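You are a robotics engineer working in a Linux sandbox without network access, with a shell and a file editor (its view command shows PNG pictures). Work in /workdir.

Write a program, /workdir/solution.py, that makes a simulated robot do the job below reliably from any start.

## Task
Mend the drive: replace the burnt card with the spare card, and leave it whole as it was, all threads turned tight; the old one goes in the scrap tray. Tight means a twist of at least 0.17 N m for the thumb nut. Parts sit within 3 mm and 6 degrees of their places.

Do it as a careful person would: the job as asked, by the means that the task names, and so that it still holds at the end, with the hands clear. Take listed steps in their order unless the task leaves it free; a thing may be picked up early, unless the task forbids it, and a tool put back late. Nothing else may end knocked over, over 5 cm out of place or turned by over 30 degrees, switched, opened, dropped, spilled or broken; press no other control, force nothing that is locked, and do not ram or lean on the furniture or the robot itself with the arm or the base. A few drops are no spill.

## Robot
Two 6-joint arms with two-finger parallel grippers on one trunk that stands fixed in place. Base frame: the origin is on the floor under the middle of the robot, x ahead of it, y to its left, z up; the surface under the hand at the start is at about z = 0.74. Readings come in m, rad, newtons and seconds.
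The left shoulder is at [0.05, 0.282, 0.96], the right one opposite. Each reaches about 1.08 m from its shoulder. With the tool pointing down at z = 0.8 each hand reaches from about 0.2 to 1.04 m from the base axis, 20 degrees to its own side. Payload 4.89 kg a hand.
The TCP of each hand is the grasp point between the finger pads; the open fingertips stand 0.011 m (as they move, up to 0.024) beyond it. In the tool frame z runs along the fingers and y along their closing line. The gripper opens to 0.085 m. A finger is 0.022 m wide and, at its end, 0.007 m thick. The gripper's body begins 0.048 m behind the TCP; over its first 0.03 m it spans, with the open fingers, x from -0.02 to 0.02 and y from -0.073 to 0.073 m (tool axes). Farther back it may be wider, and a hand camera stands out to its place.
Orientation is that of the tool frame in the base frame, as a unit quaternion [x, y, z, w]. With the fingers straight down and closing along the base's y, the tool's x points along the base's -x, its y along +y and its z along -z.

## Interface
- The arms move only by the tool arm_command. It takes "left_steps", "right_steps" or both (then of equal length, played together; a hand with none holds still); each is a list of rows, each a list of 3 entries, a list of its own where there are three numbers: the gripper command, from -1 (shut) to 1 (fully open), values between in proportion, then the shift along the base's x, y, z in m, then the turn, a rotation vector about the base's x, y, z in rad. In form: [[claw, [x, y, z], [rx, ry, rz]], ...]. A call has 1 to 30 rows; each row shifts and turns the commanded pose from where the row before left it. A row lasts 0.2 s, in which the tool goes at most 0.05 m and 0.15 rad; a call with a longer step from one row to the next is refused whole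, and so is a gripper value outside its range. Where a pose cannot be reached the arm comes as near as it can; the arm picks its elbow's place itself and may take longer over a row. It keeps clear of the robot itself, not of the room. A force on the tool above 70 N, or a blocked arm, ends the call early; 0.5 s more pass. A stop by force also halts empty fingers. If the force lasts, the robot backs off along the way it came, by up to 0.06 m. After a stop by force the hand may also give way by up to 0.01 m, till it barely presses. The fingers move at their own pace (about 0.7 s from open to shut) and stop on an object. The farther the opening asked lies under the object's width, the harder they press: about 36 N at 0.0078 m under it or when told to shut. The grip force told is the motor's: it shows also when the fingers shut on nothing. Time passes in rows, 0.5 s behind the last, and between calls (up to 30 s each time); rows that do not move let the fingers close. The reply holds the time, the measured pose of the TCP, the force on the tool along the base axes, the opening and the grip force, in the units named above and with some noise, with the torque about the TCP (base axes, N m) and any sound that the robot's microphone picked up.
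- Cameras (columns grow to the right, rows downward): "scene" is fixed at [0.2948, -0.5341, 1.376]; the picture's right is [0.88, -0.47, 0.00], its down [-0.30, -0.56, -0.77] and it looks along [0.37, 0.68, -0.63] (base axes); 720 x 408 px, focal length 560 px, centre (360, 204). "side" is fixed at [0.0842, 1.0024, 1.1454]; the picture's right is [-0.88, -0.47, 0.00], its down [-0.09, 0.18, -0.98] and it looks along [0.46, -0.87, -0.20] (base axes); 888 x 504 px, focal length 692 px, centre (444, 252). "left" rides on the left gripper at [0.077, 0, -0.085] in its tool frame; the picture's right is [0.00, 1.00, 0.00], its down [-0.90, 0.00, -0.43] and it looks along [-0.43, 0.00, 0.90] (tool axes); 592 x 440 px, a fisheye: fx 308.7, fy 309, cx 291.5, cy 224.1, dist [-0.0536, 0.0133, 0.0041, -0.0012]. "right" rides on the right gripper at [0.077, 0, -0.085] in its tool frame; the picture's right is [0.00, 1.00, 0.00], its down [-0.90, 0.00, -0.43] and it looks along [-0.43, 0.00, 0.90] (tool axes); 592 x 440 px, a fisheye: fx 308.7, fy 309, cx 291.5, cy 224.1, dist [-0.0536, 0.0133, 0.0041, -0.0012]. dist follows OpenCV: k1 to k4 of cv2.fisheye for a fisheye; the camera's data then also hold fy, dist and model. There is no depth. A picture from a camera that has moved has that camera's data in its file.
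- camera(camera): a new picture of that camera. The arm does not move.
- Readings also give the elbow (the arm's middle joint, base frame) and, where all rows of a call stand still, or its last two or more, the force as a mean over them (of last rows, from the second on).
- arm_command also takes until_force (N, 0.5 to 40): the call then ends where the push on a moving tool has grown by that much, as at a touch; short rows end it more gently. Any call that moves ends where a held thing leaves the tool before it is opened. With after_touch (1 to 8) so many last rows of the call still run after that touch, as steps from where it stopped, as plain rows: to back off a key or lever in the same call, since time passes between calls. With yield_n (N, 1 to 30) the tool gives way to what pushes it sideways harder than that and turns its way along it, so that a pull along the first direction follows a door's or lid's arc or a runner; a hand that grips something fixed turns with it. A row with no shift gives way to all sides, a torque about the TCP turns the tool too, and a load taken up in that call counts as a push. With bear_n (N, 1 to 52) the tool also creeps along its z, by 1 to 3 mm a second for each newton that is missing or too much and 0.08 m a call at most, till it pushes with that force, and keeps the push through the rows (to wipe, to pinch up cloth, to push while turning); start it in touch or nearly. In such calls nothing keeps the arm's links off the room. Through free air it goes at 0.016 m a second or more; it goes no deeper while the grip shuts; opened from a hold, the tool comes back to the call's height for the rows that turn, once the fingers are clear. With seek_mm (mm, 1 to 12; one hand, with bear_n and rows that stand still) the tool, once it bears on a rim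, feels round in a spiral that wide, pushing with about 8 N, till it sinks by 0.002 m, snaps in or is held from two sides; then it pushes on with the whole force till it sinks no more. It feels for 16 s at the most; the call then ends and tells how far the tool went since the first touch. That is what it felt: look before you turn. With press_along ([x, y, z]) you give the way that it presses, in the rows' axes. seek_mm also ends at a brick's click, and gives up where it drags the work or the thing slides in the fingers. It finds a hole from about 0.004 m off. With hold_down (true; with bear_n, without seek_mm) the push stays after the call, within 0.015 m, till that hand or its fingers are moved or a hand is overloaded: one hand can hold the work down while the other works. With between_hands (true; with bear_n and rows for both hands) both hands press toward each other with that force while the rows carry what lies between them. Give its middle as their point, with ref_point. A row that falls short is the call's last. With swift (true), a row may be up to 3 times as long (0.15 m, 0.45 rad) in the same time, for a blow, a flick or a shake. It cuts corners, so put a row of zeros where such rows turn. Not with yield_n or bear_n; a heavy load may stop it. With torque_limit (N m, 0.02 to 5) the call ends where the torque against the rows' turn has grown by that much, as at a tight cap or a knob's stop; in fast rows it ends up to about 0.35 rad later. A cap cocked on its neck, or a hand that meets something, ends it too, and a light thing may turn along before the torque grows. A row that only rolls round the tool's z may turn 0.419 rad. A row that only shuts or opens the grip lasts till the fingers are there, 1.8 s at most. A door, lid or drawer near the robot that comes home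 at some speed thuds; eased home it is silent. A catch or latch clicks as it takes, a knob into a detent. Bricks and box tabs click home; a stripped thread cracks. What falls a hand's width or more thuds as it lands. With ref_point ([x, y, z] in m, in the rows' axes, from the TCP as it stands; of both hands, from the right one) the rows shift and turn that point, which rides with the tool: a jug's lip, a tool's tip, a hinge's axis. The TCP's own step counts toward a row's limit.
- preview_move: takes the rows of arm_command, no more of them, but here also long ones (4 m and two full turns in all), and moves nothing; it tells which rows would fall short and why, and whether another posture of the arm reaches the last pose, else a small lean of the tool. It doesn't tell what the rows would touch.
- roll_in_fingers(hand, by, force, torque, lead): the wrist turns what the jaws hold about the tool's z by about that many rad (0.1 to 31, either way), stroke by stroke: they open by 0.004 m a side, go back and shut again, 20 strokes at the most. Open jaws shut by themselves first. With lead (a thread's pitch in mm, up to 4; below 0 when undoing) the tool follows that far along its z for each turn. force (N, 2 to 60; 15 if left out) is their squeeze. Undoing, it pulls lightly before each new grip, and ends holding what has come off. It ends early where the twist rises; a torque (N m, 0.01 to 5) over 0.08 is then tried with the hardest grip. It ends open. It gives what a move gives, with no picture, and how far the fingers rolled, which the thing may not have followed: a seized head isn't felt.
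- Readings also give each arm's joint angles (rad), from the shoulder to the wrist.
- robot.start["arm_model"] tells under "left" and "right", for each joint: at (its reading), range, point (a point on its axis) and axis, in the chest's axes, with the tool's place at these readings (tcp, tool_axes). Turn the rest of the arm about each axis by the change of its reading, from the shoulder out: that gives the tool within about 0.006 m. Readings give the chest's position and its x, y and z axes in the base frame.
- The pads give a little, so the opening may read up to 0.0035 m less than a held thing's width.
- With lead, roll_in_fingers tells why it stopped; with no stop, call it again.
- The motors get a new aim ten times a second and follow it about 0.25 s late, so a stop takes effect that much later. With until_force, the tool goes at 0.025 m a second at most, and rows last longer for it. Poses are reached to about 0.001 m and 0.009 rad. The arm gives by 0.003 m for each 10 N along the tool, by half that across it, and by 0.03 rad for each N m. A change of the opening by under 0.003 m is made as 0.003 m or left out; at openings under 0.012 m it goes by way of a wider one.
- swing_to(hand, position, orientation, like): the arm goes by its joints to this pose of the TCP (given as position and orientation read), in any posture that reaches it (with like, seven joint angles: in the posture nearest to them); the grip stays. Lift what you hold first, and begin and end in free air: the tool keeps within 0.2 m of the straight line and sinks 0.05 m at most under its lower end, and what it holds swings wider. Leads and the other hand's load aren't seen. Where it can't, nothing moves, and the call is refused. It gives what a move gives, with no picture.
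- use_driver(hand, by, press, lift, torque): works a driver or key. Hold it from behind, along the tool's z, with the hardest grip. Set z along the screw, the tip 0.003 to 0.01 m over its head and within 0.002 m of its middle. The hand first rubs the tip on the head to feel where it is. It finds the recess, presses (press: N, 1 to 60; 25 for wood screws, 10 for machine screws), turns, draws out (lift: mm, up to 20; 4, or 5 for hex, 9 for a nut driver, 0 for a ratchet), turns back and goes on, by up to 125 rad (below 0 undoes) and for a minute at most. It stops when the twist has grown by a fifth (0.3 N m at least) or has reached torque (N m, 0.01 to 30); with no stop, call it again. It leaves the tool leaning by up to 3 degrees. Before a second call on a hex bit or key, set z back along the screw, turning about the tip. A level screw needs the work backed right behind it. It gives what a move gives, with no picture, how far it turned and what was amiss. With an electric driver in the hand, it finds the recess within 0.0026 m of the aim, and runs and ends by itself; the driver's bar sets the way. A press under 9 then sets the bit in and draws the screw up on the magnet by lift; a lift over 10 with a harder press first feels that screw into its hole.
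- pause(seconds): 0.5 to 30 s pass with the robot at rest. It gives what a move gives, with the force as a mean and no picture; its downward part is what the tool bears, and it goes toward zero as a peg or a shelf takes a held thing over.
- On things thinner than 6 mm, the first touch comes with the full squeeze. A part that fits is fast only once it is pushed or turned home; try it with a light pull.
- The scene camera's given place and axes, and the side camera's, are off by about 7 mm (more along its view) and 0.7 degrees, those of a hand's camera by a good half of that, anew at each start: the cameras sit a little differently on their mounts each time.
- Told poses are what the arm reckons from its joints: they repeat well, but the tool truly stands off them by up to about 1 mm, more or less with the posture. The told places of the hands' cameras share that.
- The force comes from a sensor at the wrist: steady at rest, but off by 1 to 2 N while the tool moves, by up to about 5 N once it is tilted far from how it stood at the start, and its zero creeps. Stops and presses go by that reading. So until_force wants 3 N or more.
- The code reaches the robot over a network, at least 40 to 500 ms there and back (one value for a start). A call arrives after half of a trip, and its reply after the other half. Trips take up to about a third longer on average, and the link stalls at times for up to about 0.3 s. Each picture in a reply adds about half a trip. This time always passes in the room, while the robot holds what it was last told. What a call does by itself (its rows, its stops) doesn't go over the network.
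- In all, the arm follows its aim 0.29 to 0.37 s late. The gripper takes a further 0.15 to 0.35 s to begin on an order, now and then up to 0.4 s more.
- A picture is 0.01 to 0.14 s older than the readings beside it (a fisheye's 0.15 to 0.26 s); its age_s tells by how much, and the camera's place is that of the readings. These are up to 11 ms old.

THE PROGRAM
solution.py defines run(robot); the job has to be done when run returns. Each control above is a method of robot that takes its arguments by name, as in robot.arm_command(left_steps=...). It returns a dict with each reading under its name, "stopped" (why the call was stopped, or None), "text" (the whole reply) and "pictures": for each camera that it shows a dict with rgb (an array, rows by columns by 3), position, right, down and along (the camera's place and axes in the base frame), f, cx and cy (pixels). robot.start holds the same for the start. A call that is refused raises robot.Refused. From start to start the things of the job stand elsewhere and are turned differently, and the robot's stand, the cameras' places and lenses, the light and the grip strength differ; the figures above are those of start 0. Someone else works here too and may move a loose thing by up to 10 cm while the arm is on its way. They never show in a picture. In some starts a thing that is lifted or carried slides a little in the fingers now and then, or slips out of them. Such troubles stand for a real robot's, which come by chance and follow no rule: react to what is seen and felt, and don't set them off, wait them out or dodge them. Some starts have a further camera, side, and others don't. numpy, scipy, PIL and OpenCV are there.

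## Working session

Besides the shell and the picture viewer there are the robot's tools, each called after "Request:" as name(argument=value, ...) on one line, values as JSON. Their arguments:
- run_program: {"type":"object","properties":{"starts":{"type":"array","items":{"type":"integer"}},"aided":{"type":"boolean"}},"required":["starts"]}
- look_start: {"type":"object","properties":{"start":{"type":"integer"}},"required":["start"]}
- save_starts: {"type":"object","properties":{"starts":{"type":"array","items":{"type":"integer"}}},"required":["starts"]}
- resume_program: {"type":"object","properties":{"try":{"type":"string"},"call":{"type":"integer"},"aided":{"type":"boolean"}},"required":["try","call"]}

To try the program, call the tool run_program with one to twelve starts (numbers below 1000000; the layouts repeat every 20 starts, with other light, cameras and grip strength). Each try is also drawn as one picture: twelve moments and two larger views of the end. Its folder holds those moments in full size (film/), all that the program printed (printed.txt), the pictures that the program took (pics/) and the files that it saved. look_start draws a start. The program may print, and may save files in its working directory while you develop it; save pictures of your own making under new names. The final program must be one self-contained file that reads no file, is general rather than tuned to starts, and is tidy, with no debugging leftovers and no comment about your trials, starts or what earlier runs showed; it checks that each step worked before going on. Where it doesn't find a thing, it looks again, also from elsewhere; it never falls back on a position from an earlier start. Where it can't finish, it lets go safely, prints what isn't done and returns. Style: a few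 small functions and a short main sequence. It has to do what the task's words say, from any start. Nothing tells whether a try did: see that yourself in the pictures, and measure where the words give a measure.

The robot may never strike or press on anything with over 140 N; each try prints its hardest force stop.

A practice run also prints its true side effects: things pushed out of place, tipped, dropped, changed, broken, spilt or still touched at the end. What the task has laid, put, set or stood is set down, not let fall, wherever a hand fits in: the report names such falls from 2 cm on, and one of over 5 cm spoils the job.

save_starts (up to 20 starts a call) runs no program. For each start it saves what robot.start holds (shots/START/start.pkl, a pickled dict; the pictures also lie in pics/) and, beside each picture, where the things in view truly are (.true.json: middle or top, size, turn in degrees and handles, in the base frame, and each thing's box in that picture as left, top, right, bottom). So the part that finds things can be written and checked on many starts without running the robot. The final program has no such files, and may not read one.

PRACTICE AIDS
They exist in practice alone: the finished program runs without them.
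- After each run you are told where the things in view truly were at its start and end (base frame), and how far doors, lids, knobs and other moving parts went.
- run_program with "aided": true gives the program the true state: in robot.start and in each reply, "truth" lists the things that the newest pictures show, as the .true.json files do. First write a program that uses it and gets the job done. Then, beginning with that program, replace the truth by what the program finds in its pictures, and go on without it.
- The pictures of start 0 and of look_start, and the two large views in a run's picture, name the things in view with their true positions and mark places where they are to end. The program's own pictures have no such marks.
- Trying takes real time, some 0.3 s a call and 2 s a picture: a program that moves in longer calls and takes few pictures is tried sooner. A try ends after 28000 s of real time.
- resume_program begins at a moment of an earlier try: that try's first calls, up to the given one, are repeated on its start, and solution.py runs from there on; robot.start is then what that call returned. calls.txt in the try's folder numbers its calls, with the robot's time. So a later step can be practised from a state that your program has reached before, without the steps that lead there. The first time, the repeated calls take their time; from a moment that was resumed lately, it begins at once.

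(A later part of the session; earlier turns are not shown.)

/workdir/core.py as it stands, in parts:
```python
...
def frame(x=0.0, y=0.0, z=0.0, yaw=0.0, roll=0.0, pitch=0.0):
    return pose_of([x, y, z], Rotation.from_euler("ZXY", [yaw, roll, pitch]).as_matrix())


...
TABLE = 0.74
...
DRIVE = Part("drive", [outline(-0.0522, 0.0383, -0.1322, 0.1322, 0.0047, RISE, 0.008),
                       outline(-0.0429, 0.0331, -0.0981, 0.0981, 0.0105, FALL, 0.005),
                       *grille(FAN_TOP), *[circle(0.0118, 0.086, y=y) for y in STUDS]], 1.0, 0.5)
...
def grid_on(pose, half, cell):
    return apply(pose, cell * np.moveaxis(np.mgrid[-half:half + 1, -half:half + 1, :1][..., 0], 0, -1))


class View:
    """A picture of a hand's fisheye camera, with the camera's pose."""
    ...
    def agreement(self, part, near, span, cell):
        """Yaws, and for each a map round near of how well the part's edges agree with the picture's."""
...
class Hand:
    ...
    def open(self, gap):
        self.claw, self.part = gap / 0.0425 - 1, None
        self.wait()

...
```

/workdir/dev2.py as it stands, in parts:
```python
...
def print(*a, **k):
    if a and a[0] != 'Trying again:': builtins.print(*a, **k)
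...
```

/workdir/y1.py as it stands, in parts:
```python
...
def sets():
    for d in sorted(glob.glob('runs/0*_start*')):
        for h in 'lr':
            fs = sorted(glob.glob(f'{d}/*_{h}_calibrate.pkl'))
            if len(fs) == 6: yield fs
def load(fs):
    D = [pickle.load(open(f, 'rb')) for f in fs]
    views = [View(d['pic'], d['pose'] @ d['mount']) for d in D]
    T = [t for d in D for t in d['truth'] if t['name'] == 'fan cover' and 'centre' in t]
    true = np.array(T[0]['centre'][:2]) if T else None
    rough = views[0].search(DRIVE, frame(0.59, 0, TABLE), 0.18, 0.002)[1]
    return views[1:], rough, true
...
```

```bash
cd /workdir && grep -H "inspect [0-9]* \(CARD_IN_HOLDER\|TRAY\) " runs/02[1-9]*/log.txt runs/0[34]*/log.txt | grep -E "\[0\.[567]|tilt [0-9]+ 0\.[567]" | cut -c1-200; grep -H "search [0-9]* drive 0.4" runs/0[2-4]*/log.txt; grep -h "inspect [0-9]* \(CARD_IN_HOLDER\|TRAY\) " runs/03*/log.txt runs/04*/log.txt | awk '{print $4, $(NF-9), $(NF-8)}' | sort | tr '\n' ';'
cat > y4.py <<'EOF'
from y1 import *
def one(fs):
    d = pickle.load(open(fs[0], 'rb')); v = View(d['pic'], d['pose'] @ d['mount']); near = frame(0.59, 0, TABLE)
    yaws, sc = v.agreement(DRIVE, near, 0.18, 0.002); P = grid_on(near, 90, 0.002); m = sc.max(0); i, j = np.unravel_index(m.argmax(), m.shape)
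    far = norm(P - P[i, j], axis=2) > 0.05
    return m.max(), m[far].max(), fs[0]
if __name__ == '__main__':
    with Pool() as pool: R = sorted(pool.map(one, list(sets())))
    for r in R[:8]: print('%.2f %.2f %s' % r)
    print('false', np.percentile([r[1] for r in R], [50, 90, 100]))
EOF
timeout 500 python y4.py
```

```text
runs/021_start40/log.txt:457 inspect 29 TRAY [695.2 142.7 740.3] -85.9 tilt 0 [0.86 0.77 0.74] 3.1 ('scrap tray', [0.695, 0.143, 0.754], 94.0, 0)
runs/021_start40/log.txt:528 inspect 36 CARD_IN_HOLDER [ 693.6 -155.   743.3] -12.8 tilt 0 [0.99 0.99 0.99 0.57 0.61 0.42 0.19 0.24 0.35] 8.1 ('card holder', [0.694, -0.155, 0.751], -103.0, 0)
runs/021_start41/log.txt:474 inspect 29 TRAY [651.  291.4 739.8] -37.9 tilt 0 [0.65 0.91 0.91] 3.0 ('scrap tray', [0.651, 0.291, 0.754], -38.0, 0)
runs/021_start41/log.txt:589 inspect 40 CARD_IN_HOLDER [497.2 -76.3 743.3] -25.0 tilt 0 [0.72 0.97 0.97 0.39 0.58 0.32 0.28 0.26 0.26] 9.8 ('card holder', [0.497, -0.076, 0.751], -115.0, 0)
runs/021_start42/log.txt:559 inspect 29 TRAY [694.3 229.2 739.9] -90.1 tilt 0 [0.66 0.66 0.81] 2.6 ('scrap tray', [0.694, 0.23, 0.754], -90.0, 0)
runs/021_start42/log.txt:751 inspect 46 CARD_IN_HOLDER [ 610.3 -144.4  743.6] -1.2 tilt 0 [0.97 0.97 0.97 0.45 0.28 0.34 0.17 0.23 0.22] 10.5 ('card holder', [0.61, -0.144, 0.751], -91.0, 0)
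runs/021_start43/log.txt:465 inspect 29 TRAY [676.6 248.1 739.8] 87.8 tilt 0 [0.86 0.74 0.7 ] 2.3 ('scrap tray', [0.677, 0.248, 0.754], 88.0, 0)
runs/021_start43/log.txt:628 inspect 46 CARD_IN_HOLDER [ 545.9 -102.7  744.1] 31.0 tilt 0 [0.94 0.75 0.94 0.42 0.42 0.37 0.27 0.27 0.33] 7.1 ('card holder', [0.546, -0.103, 0.751], -59.0, 0)
runs/021_start44/log.txt:548 inspect 34 TRAY [644.1 230.5 740.1] -90.1 tilt 0 [0.84 0.83 0.83] 2.9 ('scrap tray', [0.644, 0.23, 0.754], -90.0, 0)
runs/021_start44/log.txt:626 inspect 41 CARD_IN_HOLDER [ 620.6 -207.2  744.3] -1.5 tilt 0 [0.94 0.94 0.94 0.42 0.26 0.35 0.26 0.27 0.27] 8.4 ('card holder', [0.621, -0.207, 0.751], -91.0, 0)
runs/021_start45/log.txt:482 inspect 29 TRAY [593.2 180.7 740. ] -89.9 tilt 0 [0.82 0.82 0.67] 2.5 ('scrap tray', [0.594, 0.18, 0.754], -90.0, 0)
runs/021_start45/log.txt:556 inspect 36 CARD_IN_HOLDER [ 659.4 -268.5  743. ] -4.1 tilt 0 [0.91 0.91 0.91 0.5  0.39 0.33 0.26 0.3  0.21] 7.9 ('card holder', [0.66, -0.268, 0.751], -94.0, 0)
runs/021_start46/log.txt:499 inspect 29 TRAY [593.5 230.3 739.8] -90.0 tilt 0 [0.82 0.71 0.82] 2.6 ('scrap tray', [0.594, 0.23, 0.754], -90.0, 0)
runs/021_start46/log.txt:576 inspect 36 CARD_IN_HOLDER [ 724.5 -179.8  743.3] 24.4 tilt 0 [0.96 0.97 0.97 0.56 0.27 0.3  0.26 0.21 0.24] 8.1 ('card holder', [0.725, -0.18, 0.751], -66.0, 0)
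runs/021_start47/log.txt:450 inspect 29 TRAY [616.9 203.5 740. ] -21.5 tilt 0 [0.86 0.6  0.86] 2.5 ('scrap tray', [0.617, 0.203, 0.754], 158.0, 0)
runs/021_start47/log.txt:558 inspect 40 CARD_IN_HOLDER [ 514.9 -176.9  743.8] 31.1 tilt 0 [0.97 0.97 0.97 0.37 0.38 0.35 0.29 0.27 0.35] 9.7 ('card holder', [0.515, -0.176, 0.751], -59.0, 0)
runs/021_start48/log.txt:534 inspect 34 TRAY [614.2 145.6 740. ] 16.2 tilt 0 [0.65 0.89 0.66] 3.7 ('scrap tray', [0.614, 0.145, 0.754], -164.0, 0)
runs/021_start48/log.txt:611 inspect 41 CARD_IN_HOLDER [ 630.  -234.1  742.8] -2.3 tilt 0 [0.99 0.99 0.99 0.48 0.55 0.42 0.23 0.23 0.27] 8.4 ('card holder', [0.63, -0.234, 0.751], -92.0, 0)
runs/021_start49/log.txt:490 inspect 29 TRAY [543.2 180.  739.7] -89.9 tilt 0 [0.84 0.67 0.84] 2.4 ('scrap tray', [0.544, 0.18, 0.754], -90.0, 0)
runs/021_start49/log.txt:606 inspect 40 CARD_IN_HOLDER [ 427.9 -173.5  742.8] -7.6 tilt 0 [0.79 0.98 0.98 0.36 0.42 0.34 0.32 0.24 0.36] 9.2 ('card holder', [0.428, -0.174, 0.751], -98.0, 0)
runs/021_start50/log.txt:490 inspect 29 TRAY [650.2 137.5 739.8] -15.4 tilt 0 [0.88 0.88 0.61] 2.9 ('scrap tray', [0.65, 0.138, 0.754], -15.0, 0)
runs/021_start50/log.txt:574 inspect 37 CARD_IN_HOLDER [ 457.7 -272.7  743.6] -20.7 tilt 0 [0.73 0.97 0.97 0.4  0.44 0.28 0.3  0.21 0.27] 8.2 ('card holder', [0.458, -0.273, 0.751], -111.0, 0)
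runs/021_start51/log.txt:503 inspect 33 TRAY [593.9 230.  739.6] -90.0 tilt 0 [0.68 0.72 0.88] 3.0 ('scrap tray', [0.594, 0.23, 0.754], -90.0, 0)
runs/021_start51/log.txt:575 inspect 40 CARD_IN_HOLDER [ 597.9 -222.   743.7] 4.9 tilt 0 [0.97 0.97 0.97 0.31 0.55 0.31 0.19 0.22 0.18] 8.4 ('card holder', [0.598, -0.222, 0.751], -85.0, 0)
runs/024_start50/log.txt:491 inspect 29 TRAY [650.  137.7 740. ] -15.3 tilt 0 [0.9  0.9  0.71] 3.6 ('scrap tray', [0.65, 0.138, 0.754], -15.0, 0)
runs/024_start50/log.txt:921 inspect 69 CARD_IN_HOLDER [ 455.8 -274.2  743.5] 158.6 tilt 0 [0.53 0.95 0.95 0.32 0.32 0.4  0.22 0.26 0.26] 10.7 ('card holder', [0.456, -0.274, 0.751], -111.0, 0)
runs/024_start52/log.txt:442 inspect 29 TRAY [593.4 280.6 739.7] -90.1 tilt 0 [0.85 0.85 0.85] 3.5 ('scrap tray', [0.594, 0.28, 0.754], -90.0, 0)
runs/024_start52/log.txt:513 inspect 36 CARD_IN_HOLDER [ 567.3 -169.5  743.4] 4.7 tilt 0 [0.97 0.97 0.97 0.55 0.21 0.28 0.22 0.25 0.3 ] 11.2 ('card holder', [0.567, -0.169, 0.751], -85.0, 0)
runs/024_start52/log.txt:787 inspect 63 CARD_IN_HOLDER [ 566.7 -169.3  743.1] 4.1 tilt 0 [0.97 0.97 0.97 0.57 0.56 0.42 0.24 0.25 0.29] 11.0 ('card holder', [0.567, -0.169, 0.751], -86.0, 0)
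runs/024_start53/log.txt:511 inspect 31 TRAY [703.3 -16.4 740.1] -3.0 tilt 0 [0.69 0.58 0.74] 3.2 ('scrap tray', [0.706, -0.016, 0.754], 177.0, 0)
runs/024_start53/log.txt:590 inspect 38 CARD_IN_HOLDER [ 580.5 -143.4  743.4] 18.0 tilt 0 [0.77 0.98 0.98 0.6  0.32 0.27 0.24 0.3  0.32] 10.1 ('card holder', [0.581, -0.144, 0.751], -72.0, 0)
runs/024_start53/log.txt:649 inspect 43 CARD_IN_HOLDER [ 579.5 -144.4  743.9] 18.1 tilt 0 [0.57 0.62 0.57 0.59 0.35 0.44 0.23 0.23 0.24] 11.2 ('card holder', [0.58, -0.144, 0.751], -72.0, 0)
runs/024_start54/log.txt:498 inspect 29 TRAY [630.8 203.9 740.2] -32.3 tilt 0 [0.77 0.67 0.77] 3.0 ('scrap tray', [0.631, 0.204, 0.754], -32.0, 0)
runs/024_start54/log.txt:577 inspect 36 CARD_IN_HOLDER [ 612.5 -195.5  743.9] -30.8 tilt 0 [0.95 0.95 0.95 0.42 0.35 0.31 0.3  0.33 0.32] 10.8 ('card holder', [0.612, -0.195, 0.751], -121.0, 0)
runs/024_start56/log.txt:472 inspect 29 TRAY [583.7 147.9 739.3] 10.1 tilt 0 [0.87 0.63 0.62] 3.7 ('scrap tray', [0.584, 0.148, 0.754], -170.0, 0)
runs/024_start56/log.txt:547 inspect 36 CARD_IN_HOLDER [ 708.5 -128.8  742.9] -7.3 tilt 0 [1.   1.   1.   0.6  0.6  0.38 0.22 0.24 0.22] 10.3 ('card holder', [0.708, -0.128, 0.751], -97.0, 0)
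runs/024_start56/log.txt:604 inspect 41 CARD_IN_HOLDER [ 707.9 -128.9  743. ] -7.5 tilt 0 [0.97 0.97 0.97 0.55 0.4  0.31 0.22 0.25 0.24] 10.7 ('card holder', [0.708, -0.128, 0.751], -97.0, 0)
runs/024_start57/log.txt:537 inspect 29 TRAY [613.6 252.  739.5] 21.9 tilt 0 [0.68 0.91 0.68] 3.9 ('scrap tray', [0.614, 0.252, 0.754], -158.0, 0)
runs/028_start60/log.txt:961 inspect 81 TRAY [695.  142.9 740.3] -85.7 tilt 0 0.95 4.4 ('scrap tray', [0.695, 0.143, 0.754], 94.0, 0)
runs/028_start60/log.txt:1010 inspect 87 TRAY [694.8 142.9 740.3] -85.7 tilt 0 0.93 4.7 ('scrap tray', [0.695, 0.143, 0.754], 94.0, 0)
runs/028_start60/log.txt:1118 inspect 98 CARD_IN_HOLDER [ 693.8 -155.9  742.9] -12.9 tilt 0 0.92 20.5 ('card holder', [0.694, -0.155, 0.751], -103.0, 0)
runs/028_start60/log.txt:1211 inspect 106 CARD_IN_HOLDER [ 693.6 -155.8  742.8] -13.0 tilt 0 0.58 64.4 ('card holder', [0.694, -0.155, 0.751], -103.0, 0)
runs/028_start60/log.txt:1254 inspect 109 CARD_IN_HOLDER [684.5 131.3 739.4] 179.9 tilt 4 0.31 58.4 ('burnt card', [0.681, 0.144, 0.75], 90.0, 90)
runs/028_start60/log.txt:1351 inspect 116 CARD_IN_HOLDER [578.1 -51.8 739.4] -0.9 tilt 0 0.29 52.7 ('spare card', [0.622, -0.001, 0.774], 117.0, 119)
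runs/028_start60/log.txt:1469 inspect 126 CARD_IN_HOLDER [ 241.7 -350.5  732. ] -92.5 tilt 21 0.37 50.2 ('thumb nut', [0.509, -0.109, 0.746], 157.0, 0)
runs/028_start60/log.txt:1580 inspect 134 CARD_IN_HOLDER [685.3 132.4 736. ] 0.3 tilt 0 0.33 53.2 ('burnt card', [0.681, 0.144, 0.75], 90.0, 90)
runs/028_start60/log.txt:1659 inspect 139 CARD_IN_HOLDER [ 693.6 -155.9  742.8] -13.0 tilt 0 0.57 58.9 ('card holder', [0.694, -0.155, 0.751], -103.0, 0)
runs/028_start60/log.txt:1801 inspect 149 CARD_IN_HOLDER [684.5 131.9 736.9] -0.2 tilt 3 0.35 61.1 ('burnt card', [0.681, 0.144, 0.75], 90.0, 90)
runs/028_start60/log.txt:1856 inspect 153 CARD_IN_HOLDER [578.1 -73.  741.7] -0.0 tilt 0 0.32 63.4 ('thumb nut', [0.509, -0.109, 0.746], 157.0, 0)
runs/028_start60/log.txt:2006 inspect 164 CARD_IN_HOLDER [ 243.6 -355.8  739.4] 179.9 tilt 5 0.37 43.5 ('thumb nut', [0.509, -0.109, 0.746], 157.0, 0)
runs/028_start60/log.txt:2165 inspect 175 CARD_IN_HOLDER [ 693.8 -155.9  742.4] -13.0 tilt 0 0.55 61.5 ('card holder', [0.694, -0.155, 0.751], -103.0, 0)
runs/028_start60/log.txt:2406 inspect 192 CARD_IN_HOLDER [578.2 -83.9 739.4] -0.5 tilt 0 0.3 51.5 ('thumb nut', [0.509, -0.109, 0.746], 157.0, 0)
runs/028_start60/log.txt:2585 inspect 206 CARD_IN_HOLDER [684.9 132.8 735.3] -0.2 tilt 0 0.37 57.2 ('burnt card', [0.681, 0.144, 0.75], 90.0, 90)
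runs/028_start60/log.txt:2665 inspect 211 CARD_IN_HOLDER [ 693.5 -155.9  742.5] -13.0 tilt 0 0.58 46.8 ('card holder', [0.694, -0.155, 0.751], -103.0, 0)
runs/028_start60/log.txt:3000 inspect 236 CARD_IN_HOLDER [684.6 153.7 739.4] 0.9 tilt 5 0.35 37.3 ('burnt card', [0.681, 0.144, 0.75], 90.0, 90)
runs/028_start60/log.txt:3080 inspect 241 CARD_IN_HOLDER [ 693.5 -155.9  742.6] -13.1 tilt 0 0.57 40.3 ('card holder', [0.694, -0.155, 0.751], -103.0, 0)
runs/028_start60/log.txt:3220 inspect 251 CARD_IN_HOLDER [590.5 -65.9 739.4] -179.9 tilt 0 0.29 37.9 ('spare card', [0.622, -0.001, 0.774], 117.0, 119)
runs/028_start60/log.txt:3413 inspect 266 CARD_IN_HOLDER [684.8 132.5 735.6] -0.2 tilt 0 0.37 36.1 ('burnt card', [0.681, 0.144, 0.75], 90.0, 90)
runs/028_start60/log.txt:3488 inspect 271 CARD_IN_HOLDER [ 693.7 -155.8  742.6] -13.0 tilt 0 0.59 36.2 ('card holder', [0.694, -0.155, 0.751], -103.0, 0)
runs/028_start60/log.txt:3626 inspect 281 CARD_IN_HOLDER [588.1 -69.  731.9] 179.9 tilt 0 0.33 31.2 ('spare card', [0.622, -0.001, 0.774], 117.0, 119)
runs/028_start60/log.txt:3774 inspect 293 CARD_IN_HOLDER [ 242.6 -350.1  739.4] -0.5 tilt 0 0.35 30.6 ('thumb nut', [0.509, -0.109, 0.746], 157.0, 0)
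runs/028_start60/log.txt:3842 inspect 299 CARD_IN_HOLDER [685.2 132.6 735.4] 0.0 tilt 0 0.36 29.8 ('burnt card', [0.681, 0.144, 0.75], 90.0, 90)
runs/028_start60/log.txt:3915 inspect 304 CARD_IN_HOLDER [ 693.8 -156.   742. ] -13.1 tilt 0 0.52 30.3 ('card holder', [0.694, -0.155, 0.751], -103.0, 0)
runs/028_start60/log.txt:3966 inspect 308 CARD_IN_HOLDER [684.7 153.7 739.4] 0.7 tilt 5 0.32 29.8 ('burnt card', [0.681, 0.144, 0.75], 90.0, 90)
runs/028_start60/log.txt:4148 inspect 321 CARD_IN_HOLDER [580.4 -52.5 739.4] 0.5 tilt 8 0.25 35.6 ('spare card', [0.622, -0.001, 0.774], 117.0, 119)
runs/028_start60/log.txt:4247 inspect 329 CARD_IN_HOLDER [ 254.8 -361.4  724.9] 0.3 tilt 20 0.37 35.3 ('thumb nut', [0.509, -0.109, 0.746], 157.0, 0)
runs/028_start60/log.txt:4316 inspect 335 CARD_IN_HOLDER [685.1 132.5 736. ] -180.0 tilt 0 0.37 33.4 ('burnt card', [0.681, 0.144, 0.75], 90.0, 90)
runs/028_start64/log.txt:1077 inspect 79 TRAY [643.8 229.5 740. ] -90.2 tilt 0 0.82 4.5 ('scrap tray', [0.644, 0.23, 0.754], -90.0, 0)
runs/028_start64/log.txt:1130 inspect 85 TRAY [643.8 229.5 740. ] -90.1 tilt 0 0.87 4.7 ('scrap tray', [0.644, 0.23, 0.754], -90.0, 0)
runs/028_start64/log.txt:1248 inspect 96 CARD_IN_HOLDER [ 620.2 -207.   743.9] -1.5 tilt 0 0.95 20.9 ('card holder', [0.621, -0.207, 0.751], -91.0, 0)
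runs/028_start64/log.txt:1321 inspect 101 CARD_IN_HOLDER [ 621.9 -205.1  744.3] -3.4 tilt 0 0.53 64.7 ('card holder', [0.622, -0.206, 0.751], -93.0, 0)
runs/028_start64/log.txt:1504 inspect 113 CARD_IN_HOLDER [ 622.1 -205.2  743.9] 176.3 tilt 1 0.82 20.4 ('card holder', [0.622, -0.205, 0.751], -94.0, 0)
runs/028_start66/log.txt:1196 inspect 101 TRAY [593.9 230.3 739.8] -90.0 tilt 0 0.85 4.3 ('scrap tray', [0.594, 0.23, 0.754], -90.0, 0)
runs/028_start66/log.txt:1245 inspect 107 TRAY [593.6 230.3 739.8] -90.1 tilt 0 0.91 4.2 ('scrap tray', [0.594, 0.23, 0.754], -90.0, 0)
runs/028_start66/log.txt:1330 inspect 117 TRAY [593.9 230.2 739.8] -90.1 tilt 0 0.73 5.5 ('scrap tray', [0.594, 0.23, 0.754], -90.0, 0)
runs/028_start66/log.txt:1382 inspect 124 CARD_IN_HOLDER [ 724.4 -179.6  742.5] 24.4 tilt 0 0.98 22.9 ('card holder', [0.725, -0.18, 0.751], -66.0, 0)
runs/028_start66/log.txt:1635 inspect 141 CARD_IN_HOLDER [ 724.1 -177.5  742.9] 24.2 tilt 0 0.95 18.4 ('card holder', [0.725, -0.177, 0.751], -66.0, 0)
runs/028_start68/log.txt:875 inspect 74 TRAY [613.8 145.3 739.7] 16.2 tilt 0 0.85 4.6 ('scrap tray', [0.614, 0.145, 0.754], -164.0, 0)
runs/028_start68/log.txt:919 inspect 80 TRAY [613.7 145.2 739.7] 16.1 tilt 0 0.85 4.6 ('scrap tray', [0.614, 0.145, 0.754], -164.0, 0)
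runs/028_start68/log.txt:1026 inspect 91 CARD_IN_HOLDER [ 629.8 -234.6  743.7] -2.3 tilt 0 0.99 21.0 ('card holder', [0.63, -0.234, 0.751], -92.0, 0)
runs/028_start68/log.txt:1091 inspect 96 CARD_IN_HOLDER [ 625.9 -235.3  744.1] -2.9 tilt 1 0.94 20.8 ('card holder', [0.626, -0.235, 0.751], -93.0, 0)
runs/028_start69/log.txt:1510 inspect 129 TRAY [544.1 180.1 739.7] -89.9 tilt 0 0.85 3.6 ('scrap tray', [0.544, 0.18, 0.754], -90.0, 0)
runs/028_start69/log.txt:1563 inspect 135 TRAY [543.8 180.  739.7] -89.9 tilt 0 0.87 3.0 ('scrap tray', [0.544, 0.18, 0.754], -90.0, 0)
runs/028_start70/log.txt:1221 inspect 100 TRAY [650.1 138.3 740. ] -15.2 tilt 0 0.83 4.3 ('scrap tray', [0.65, 0.138, 0.754], -15.0, 0)
runs/028_start70/log.txt:1268 inspect 106 TRAY [650.1 138.7 740. ] -15.3 tilt 0 0.84 4.7 ('scrap tray', [0.65, 0.138, 0.754], -15.0, 0)
runs/028_start70/log.txt:1543 inspect 129 CARD_IN_HOLDER [ 457.  -271.5  743.8] -20.2 tilt 0 0.56 46.5 ('card holder', [0.457, -0.271, 0.751], -110.0, 0)
runs/028_start70/log.txt:1587 inspect 132 CARD_IN_HOLDER [ 595.2 -122.   742.4] 90.2 tilt 0 0.32 51.1 ('thumb nut', [0.509, 0.059, 0.746], 75.0, 0)
runs/028_start70/log.txt:1795 inspect 147 CARD_IN_HOLDER [656.  128.2 740.1] 179.7 tilt 3 0.38 56.1 ('burnt card', [0.66, 0.139, 0.75], -90.0, 90)
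runs/028_start70/log.txt:1839 inspect 150 CARD_IN_HOLDER [656.7 129.  736.1] 0.3 tilt 0 0.37 60.9 ('burnt card', [0.66, 0.139, 0.75], -90.0, 90)
runs/028_start70/log.txt:1950 inspect 158 CARD_IN_HOLDER [594.7 -69.6 746.4] 4.5 tilt 23 0.44 62.0 ('thumb nut', [0.509, 0.059, 0.746], 75.0, 0)
runs/028_start72/log.txt:981 inspect 80 TRAY [593.8 280.  739.7] -90.1 tilt 0 0.85 4.7 ('scrap tray', [0.594, 0.28, 0.754], -90.0, 0)
runs/028_start72/log.txt:1031 inspect 86 TRAY [594.1 280.7 739.7] -90.0 tilt 0 0.88 4.5 ('scrap tray', [0.594, 0.28, 0.754], -90.0, 0)
runs/028_start72/log.txt:1120 inspect 96 TRAY [593.8 280.5 739.7] -89.9 tilt 0 0.68 14.3 ('scrap tray', [0.594, 0.28, 0.754], -90.0, 0)
runs/028_start72/log.txt:1157 inspect 100 TRAY [684.1 263.  742.6] 90.1 tilt 2 0.43 14.9 ('scrap tray', [0.594, 0.28, 0.754], -90.0, 0)
runs/028_start72/log.txt:1196 inspect 104 TRAY [603.3 119.6 739.7] -90.3 tilt 0 0.46 16.2 ('thumb nut', [0.507, 0.147, 0.746], 149.0, 0)
runs/028_start72/log.txt:1228 inspect 107 TRAY [593.9 271.3 739.7] 90.0 tilt 0 0.55 17.2 ('scrap tray', [0.594, 0.28, 0.754], -90.0, 0)
runs/028_start72/log.txt:1294 inspect 114 TRAY [603.6 -28.8 739.7] -90.1 tilt 0 0.48 17.3 ('burnt card', [0.594, -0.033, 0.868], -90.0, 90)
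runs/028_start72/log.txt:1334 inspect 118 TRAY [ 599.7 -127.5  739.7] 0.8 tilt 3 0.34 14.6 ('card holder', [0.567, -0.169, 0.751], -85.0, 0)
runs/028_start72/log.txt:1402 inspect 125 TRAY [593.7 280.2 739.7] -90.0 tilt 1 0.65 14.2 ('scrap tray', [0.594, 0.28, 0.754], -90.0, 0)
runs/028_start72/log.txt:1431 inspect 128 TRAY [593.5 280.4 739.7] 90.1 tilt 0 0.65 16.5 ('scrap tray', [0.594, 0.28, 0.754], -90.0, 0)
runs/028_start72/log.txt:1478 inspect 133 TRAY [603.4 119.6 739.7] -90.2 tilt 0 0.5 15.4 ('thumb nut', [0.507, 0.147, 0.746], 149.0, 0)
runs/028_start72/log.txt:1510 inspect 136 TRAY [593.8 268.6 739.7] -90.0 tilt 0 0.52 14.4 ('scrap tray', [0.594, 0.28, 0.754], -90.0, 0)
runs/028_start72/log.txt:1572 inspect 143 TRAY [591.2 -15.8 747.1] -90.1 tilt 22 0.54 13.8 ('burnt card', [0.594, -0.034, 0.868], -90.0, 90)
runs/028_start72/log.txt:1608 inspect 147 TRAY [ 588.1 -141.2  735.8] -86.9 tilt 4 0.37 13.5 ('card holder', [0.567, -0.169, 0.751], -85.0, 0)
runs/028_start72/log.txt:1674 inspect 154 TRAY [594.  279.7 739.7] -90.0 tilt 2 0.64 11.5 ('scrap tray', [0.594, 0.28, 0.754], -90.0, 0)
runs/028_start72/log.txt:1715 inspect 159 TRAY [603.3 126.8 739.7] -90.1 tilt 0 0.48 12.7 ('thumb nut', [0.507, 0.147, 0.746], 149.0, 0)
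runs/028_start72/log.txt:1752 inspect 163 TRAY [594.2 278.  737.5] -89.9 tilt 2 0.6 12.4 ('scrap tray', [0.594, 0.28, 0.754], -90.0, 0)
runs/028_start72/log.txt:1804 inspect 169 TRAY [603.1 -32.6 739.7] -89.9 tilt 0 0.47 12.5 ('burnt card', [0.59, -0.033, 0.869], -90.0, 90)
runs/028_start72/log.txt:1838 inspect 173 TRAY [ 599.7 -128.9  739.7] -0.4 tilt 0 0.38 13.5 ('card holder', [0.567, -0.169, 0.751], -85.0, 0)
runs/028_start72/log.txt:1904 inspect 180 TRAY [593.1 280.6 739.7] -89.9 tilt 0 0.71 4.5 ('scrap tray', [0.594, 0.28, 0.754], -90.0, 0)
runs/028_start72/log.txt:1944 inspect 186 TRAY [593.  280.2 739.7] -90.2 tilt 1 0.67 14.5 ('scrap tray', [0.593, 0.28, 0.754], -90.0, 0)
runs/028_start72/log.txt:1981 inspect 190 TRAY [682.9 265.5 739.7] 89.6 tilt 0 0.44 15.5 ('scrap tray', [0.593, 0.28, 0.754], -90.0, 0)
runs/028_start72/log.txt:2023 inspect 194 TRAY [593.2 267.7 739.7] -90.1 tilt 0 0.53 12.6 ('scrap tray', [0.593, 0.28, 0.754], -90.0, 0)
runs/028_start72/log.txt:2083 inspect 201 TRAY [603.1 -28.4 739.7] -90.1 tilt 0 0.46 14.4 ('burnt card', [0.59, -0.033, 0.869], -90.0, 90)
runs/028_start72/log.txt:2120 inspect 205 TRAY [ 584.6 -127.   742.5] 179.6 tilt 23 0.34 11.8 ('card holder', [0.567, -0.169, 0.751], -85.0, 0)
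runs/028_start72/log.txt:2185 inspect 212 TRAY [592.7 280.3 739.7] -90.1 tilt 1 0.69 4.1 ('scrap tray', [0.593, 0.28, 0.754], -90.0, 0)
runs/028_start72/log.txt:2238 inspect 218 CARD_IN_HOLDER [ 567.  -169.1  742.5] 4.6 tilt 0 0.95 19.5 ('card holder', [0.567, -0.169, 0.751], -85.0, 0)
runs/028_start72/log.txt:2303 inspect 223 CARD_IN_HOLDER [ 564.3 -161.8  742.2] 1.5 tilt 0 0.94 20.3 ('card holder', [0.565, -0.162, 0.751], -88.0, 0)
runs/028_start75/log.txt:896 inspect 74 TRAY [593.8 130.6 739.6] -90.1 tilt 0 0.81 4.5 ('scrap tray', [0.594, 0.13, 0.754], -90.0, 0)
runs/028_start75/log.txt:941 inspect 80 TRAY [593.8 130.3 739.6] -90.1 tilt 0 0.86 4.6 ('scrap tray', [0.594, 0.13, 0.754], -90.0, 0)
runs/028_start75/log.txt:1045 inspect 91 CARD_IN_HOLDER [ 649.  -335.4  743.6] -36.7 tilt 0 0.96 19.6 ('card holder', [0.649, -0.336, 0.751], -127.0, 0)
runs/028_start77/log.txt:2979 inspect 276 TRAY [621.5 255.2 740. ] 20.5 tilt 0 0.91 4.9 ('scrap tray', [0.621, 0.255, 0.754], -159.0, 0)
runs/028_start77/log.txt:3025 inspect 282 TRAY [621.6 255.  740. ] 20.6 tilt 0 0.93 4.9 ('scrap tray', [0.621, 0.255, 0.754], -159.0, 0)
runs/028_start77/log.txt:3127 inspect 293 CARD_IN_HOLDER [ 803.  -137.9  739.7] -1.1 tilt 2 0.28 51.0 ('thumb nut', [0.52, -0.068, 0.746], -46.0, 0)
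runs/028_start77/log.txt:3169 inspect 296 CARD_IN_HOLDER [800.8 -95.8 739.7] 177.5 tilt 7 0.27 43.9 ('thumb nut', [0.52, -0.068, 0.746], -46.0, 0)
runs/028_start77/log.txt:3212 inspect 299 CARD_IN_HOLDER [ 801.5 -159.4  739.7] -4.5 tilt 0 0.25 38.6 ('thumb nut', [0.52, -0.068, 0.746], -46.0, 0)
runs/030_start61/log.txt:844 inspect 60 TRAY [651.  291.3 740.1] -37.9 tilt 0 0.87 3.2 ('scrap tray', [0.651, 0.291, 0.754], -38.0, 0)
runs/030_start63/log.txt:717 inspect 52 TRAY [677.  248.4 739.9] 87.8 tilt 0 0.94 2.5 ('scrap tray', [0.677, 0.248, 0.754], 88.0, 0)
runs/030_start63/log.txt:997 inspect 74 CARD_IN_HOLDER [ 543.7 -104.7  743.8] 35.8 tilt 0 0.97 12.9 ('card holder', [0.544, -0.105, 0.751], -54.0, 0)
runs/030_start63/log.txt:1243 inspect 91 CARD_IN_HOLDER [ 544.9 -103.2  744.2] 35.9 tilt 0 0.97 12.8 ('card holder', [0.545, -0.103, 0.751], -54.0, 0)
runs/030_start65/log.txt:955 inspect 65 TRAY [593.5 180.5 739.1] -90.0 tilt 0 0.85 2.9 ('scrap tray', [0.594, 0.18, 0.754], -90.0, 0)
runs/030_start65/log.txt:1152 inspect 82 CARD_IN_HOLDER [ 658.9 -268.3  742.9] -4.1 tilt 0 0.94 10.7 ('card holder', [0.659, -0.268, 0.751], -94.0, 0)
runs/030_start65/log.txt:1391 inspect 99 CARD_IN_HOLDER [ 657.7 -268.4  743.2] -4.7 tilt 1 0.95 12.8 ('card holder', [0.658, -0.268, 0.751], -94.0, 0)
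runs/030_start67/log.txt:784 inspect 56 TRAY [617.  203.4 740. ] -21.4 tilt 0 0.92 2.7 ('scrap tray', [0.617, 0.203, 0.754], 158.0, 0)
runs/030_start67/log.txt:924 inspect 69 CARD_IN_HOLDER [ 513.4 -175.9  743.6] 31.2 tilt 0 0.97 10.8 ('card holder', [0.515, -0.176, 0.751], -59.0, 0)
runs/030_start69/log.txt:2212 inspect 198 TRAY [544.  180.3 739.6] -90.0 tilt 0 0.87 4.0 ('scrap tray', [0.544, 0.18, 0.754], -90.0, 0)
runs/030_start71/log.txt:872 inspect 60 TRAY [593.8 230.4 739.3] -90.0 tilt 0 0.87 3.0 ('scrap tray', [0.594, 0.23, 0.754], -90.0, 0)
runs/030_start71/log.txt:1074 inspect 77 CARD_IN_HOLDER [ 597.2 -221.5  743.3] 4.7 tilt 0 0.99 10.2 ('card holder', [0.598, -0.222, 0.751], -85.0, 0)
runs/030_start71/log.txt:1398 inspect 98 CARD_IN_HOLDER [ 595.5 -221.5  743.1] 4.1 tilt 0 0.99 9.6 ('card holder', [0.596, -0.222, 0.751], -86.0, 0)
runs/030_start74/log.txt:848 inspect 59 TRAY [631.1 204.1 740. ] -32.1 tilt 0 0.91 3.4 ('scrap tray', [0.631, 0.204, 0.754], -32.0, 0)
runs/030_start74/log.txt:985 inspect 71 CARD_IN_HOLDER [ 611.8 -195.5  743.2] -30.7 tilt 0 0.97 11.9 ('card holder', [0.612, -0.195, 0.751], -121.0, 0)
runs/030_start74/log.txt:1357 inspect 98 CARD_IN_HOLDER [ 611.6 -194.8  743.4] -31.0 tilt 0 0.97 16.1 ('card holder', [0.612, -0.195, 0.751], -121.0, 0)
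runs/030_start76/log.txt:1023 inspect 58 TRAY [583.9 148.5 739.7] 10.0 tilt 0 0.91 3.0 ('scrap tray', [0.584, 0.148, 0.754], -170.0, 0)
runs/030_start76/log.txt:1175 inspect 70 CARD_IN_HOLDER [ 709.2 -128.7  743.4] -7.2 tilt 0 1.0 9.8 ('card holder', [0.708, -0.128, 0.751], -97.0, 0)
runs/030_start77/log.txt:568 inspect 40 TRAY [614.4 251.8 740.1] 21.7 tilt 0 0.93 2.4 ('scrap tray', [0.614, 0.252, 0.754], -158.0, 0)
runs/046_start114/log.txt:588 inspect 34 TRAY [630.2 204.6 739.8] -32.0 tilt 0 0.84 4.6 ('scrap tray', [0.631, 0.204, 0.754], -32.0, 0)
runs/046_start114/log.txt:671 inspect 40 CARD_IN_HOLDER [ 612.2 -194.8  743. ] -30.7 tilt 0 0.94 14.2 ('card holder', [0.612, -0.195, 0.751], -121.0, 0)
runs/046_start166/log.txt:1064 inspect 68 TRAY [594.  230.2 739.7] -90.0 tilt 0 0.91 2.5 ('scrap tray', [0.594, 0.23, 0.754], -90.0, 0)
runs/046_start175/log.txt:498 inspect 29 TRAY [592.8 129.7 739.5] -90.1 tilt 0 0.85 4.0 ('scrap tray', [0.594, 0.13, 0.754], -90.0, 0)
runs/046_start175/log.txt:576 inspect 35 CARD_IN_HOLDER [ 649.  -335.9  744.1] -36.7 tilt 0 0.92 14.9 ('card holder', [0.649, -0.336, 0.751], -127.0, 0)
runs/046_start176/log.txt:570 inspect 29 TRAY [583.8 148.2 739.8] 10.1 tilt 0 0.96 4.1 ('scrap tray', [0.584, 0.148, 0.754], -170.0, 0)
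runs/046_start176/log.txt:723 inspect 40 CARD_IN_HOLDER [ 708.3 -128.3  743.5] -7.1 tilt 0 0.99 13.4 ('card holder', [0.708, -0.128, 0.751], -97.0, 0)
runs/028_start77/log.txt:45 search 7 drive 0.47 [606.  48.]
runs/030_start77/log.txt:56 search 7 drive 0.44 [606.  48.]
runs/031_start77/log.txt:7 search 1 drive 0.45 [606.  48.]
CARD_IN_HOLDER 0 0.92;CARD_IN_HOLDER 0 0.94;CARD_IN_HOLDER 0 0.94;CARD_IN_HOLDER 0 0.97;CARD_IN_HOLDER 0 0.97;CARD_IN_HOLDER 0 0.97;CARD_IN_HOLDER 0 0.97;CARD_IN_HOLDER 0 0.97;CARD_IN_HOLDER 0 0.97;CARD_IN_HOLDER 0 0.97;CARD_IN_HOLDER 0 0.97;CARD_IN_HOLDER 0 0.97;CARD_IN_HOLDER 0 0.99;CARD_IN_HOLDER 0 0.99;CARD_IN_HOLDER 0 0.99;CARD_IN_HOLDER 0 0.99;CARD_IN_HOLDER 0 1.0;CARD_IN_HOLDER 1 0.95;CARD_IN_HOLDER 1 0.96;TRAY 0 0.84;TRAY 0 0.85;TRAY 0 0.85;TRAY 0 0.87;TRAY 0 0.87;TRAY 0 0.87;TRAY 0 0.91;TRAY 0 0.91;TRAY 0 0.91;TRAY 0 0.92;TRAY 0 0.93;TRAY 0 0.94;TRAY 0 0.96;0.44 0.34 runs/030_start77/006_r_calibrate.pkl
0.45 0.35 runs/031_start77/000_r_calibrate.pkl
0.47 0.36 runs/028_start77/006_r_calibrate.pkl
0.50 0.33 runs/016_start0/000_l_calibrate.pkl
0.50 0.34 runs/015_start0/000_l_calibrate.pkl
0.50 0.33 runs/017_start0/000_l_calibrate.pkl
0.51 0.33 runs/018_start0/000_l_calibrate.pkl
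0.54 0.35 runs/046_start176/000_l_calibrate.pkl
false [0.35564189 0.52002369 0.57588655]
```

```bash
cd /workdir && cmp solution.py core_v4.py && echo same_as_v4; awk 'length>120' core.py; diff core_v4.py core.py; wc -l core.py
```

```text
same_as_v4
150c150
<                            *[outline(-0.013, 0.013, y - 0.003, y + 0.003, 0.002, corner=0.001) for y in SLOTS[::3]]],
---
>                            *[outline(-0.014, 0.014, y - 0.003, y + 0.003, 0.002, corner=0.001) for y in SLOTS[::3]]],
388c388,390
<         share, drive, correction = fit(views, DRIVE, rough, spread, (16, 12, 9, 6, 4, 2.5, 1.5))
---
>         fits = [fit(views, DRIVE, rough @ frame(*offset), spread, (16, 12, 9, 6, 4, 2.5, 1.5))
>                 for offset in ((0, 0), (0.005, 0), (-0.005, 0), (0, 0.005), (0, -0.005))]
>         share, drive, correction = max(fits, key=itemgetter(0))
701c703
<     fetch(hand, [CARD], seat, [CARD_IN_HOLDER, *SPARE_LYING], hand.drive @ frame(-0.1, -0.2))
---
>     fetch(hand, [CARD], seat, [CARD_IN_HOLDER, *SPARE_LYING], hand.drive @ frame(-0.05, -0.2))
773 core.py
```

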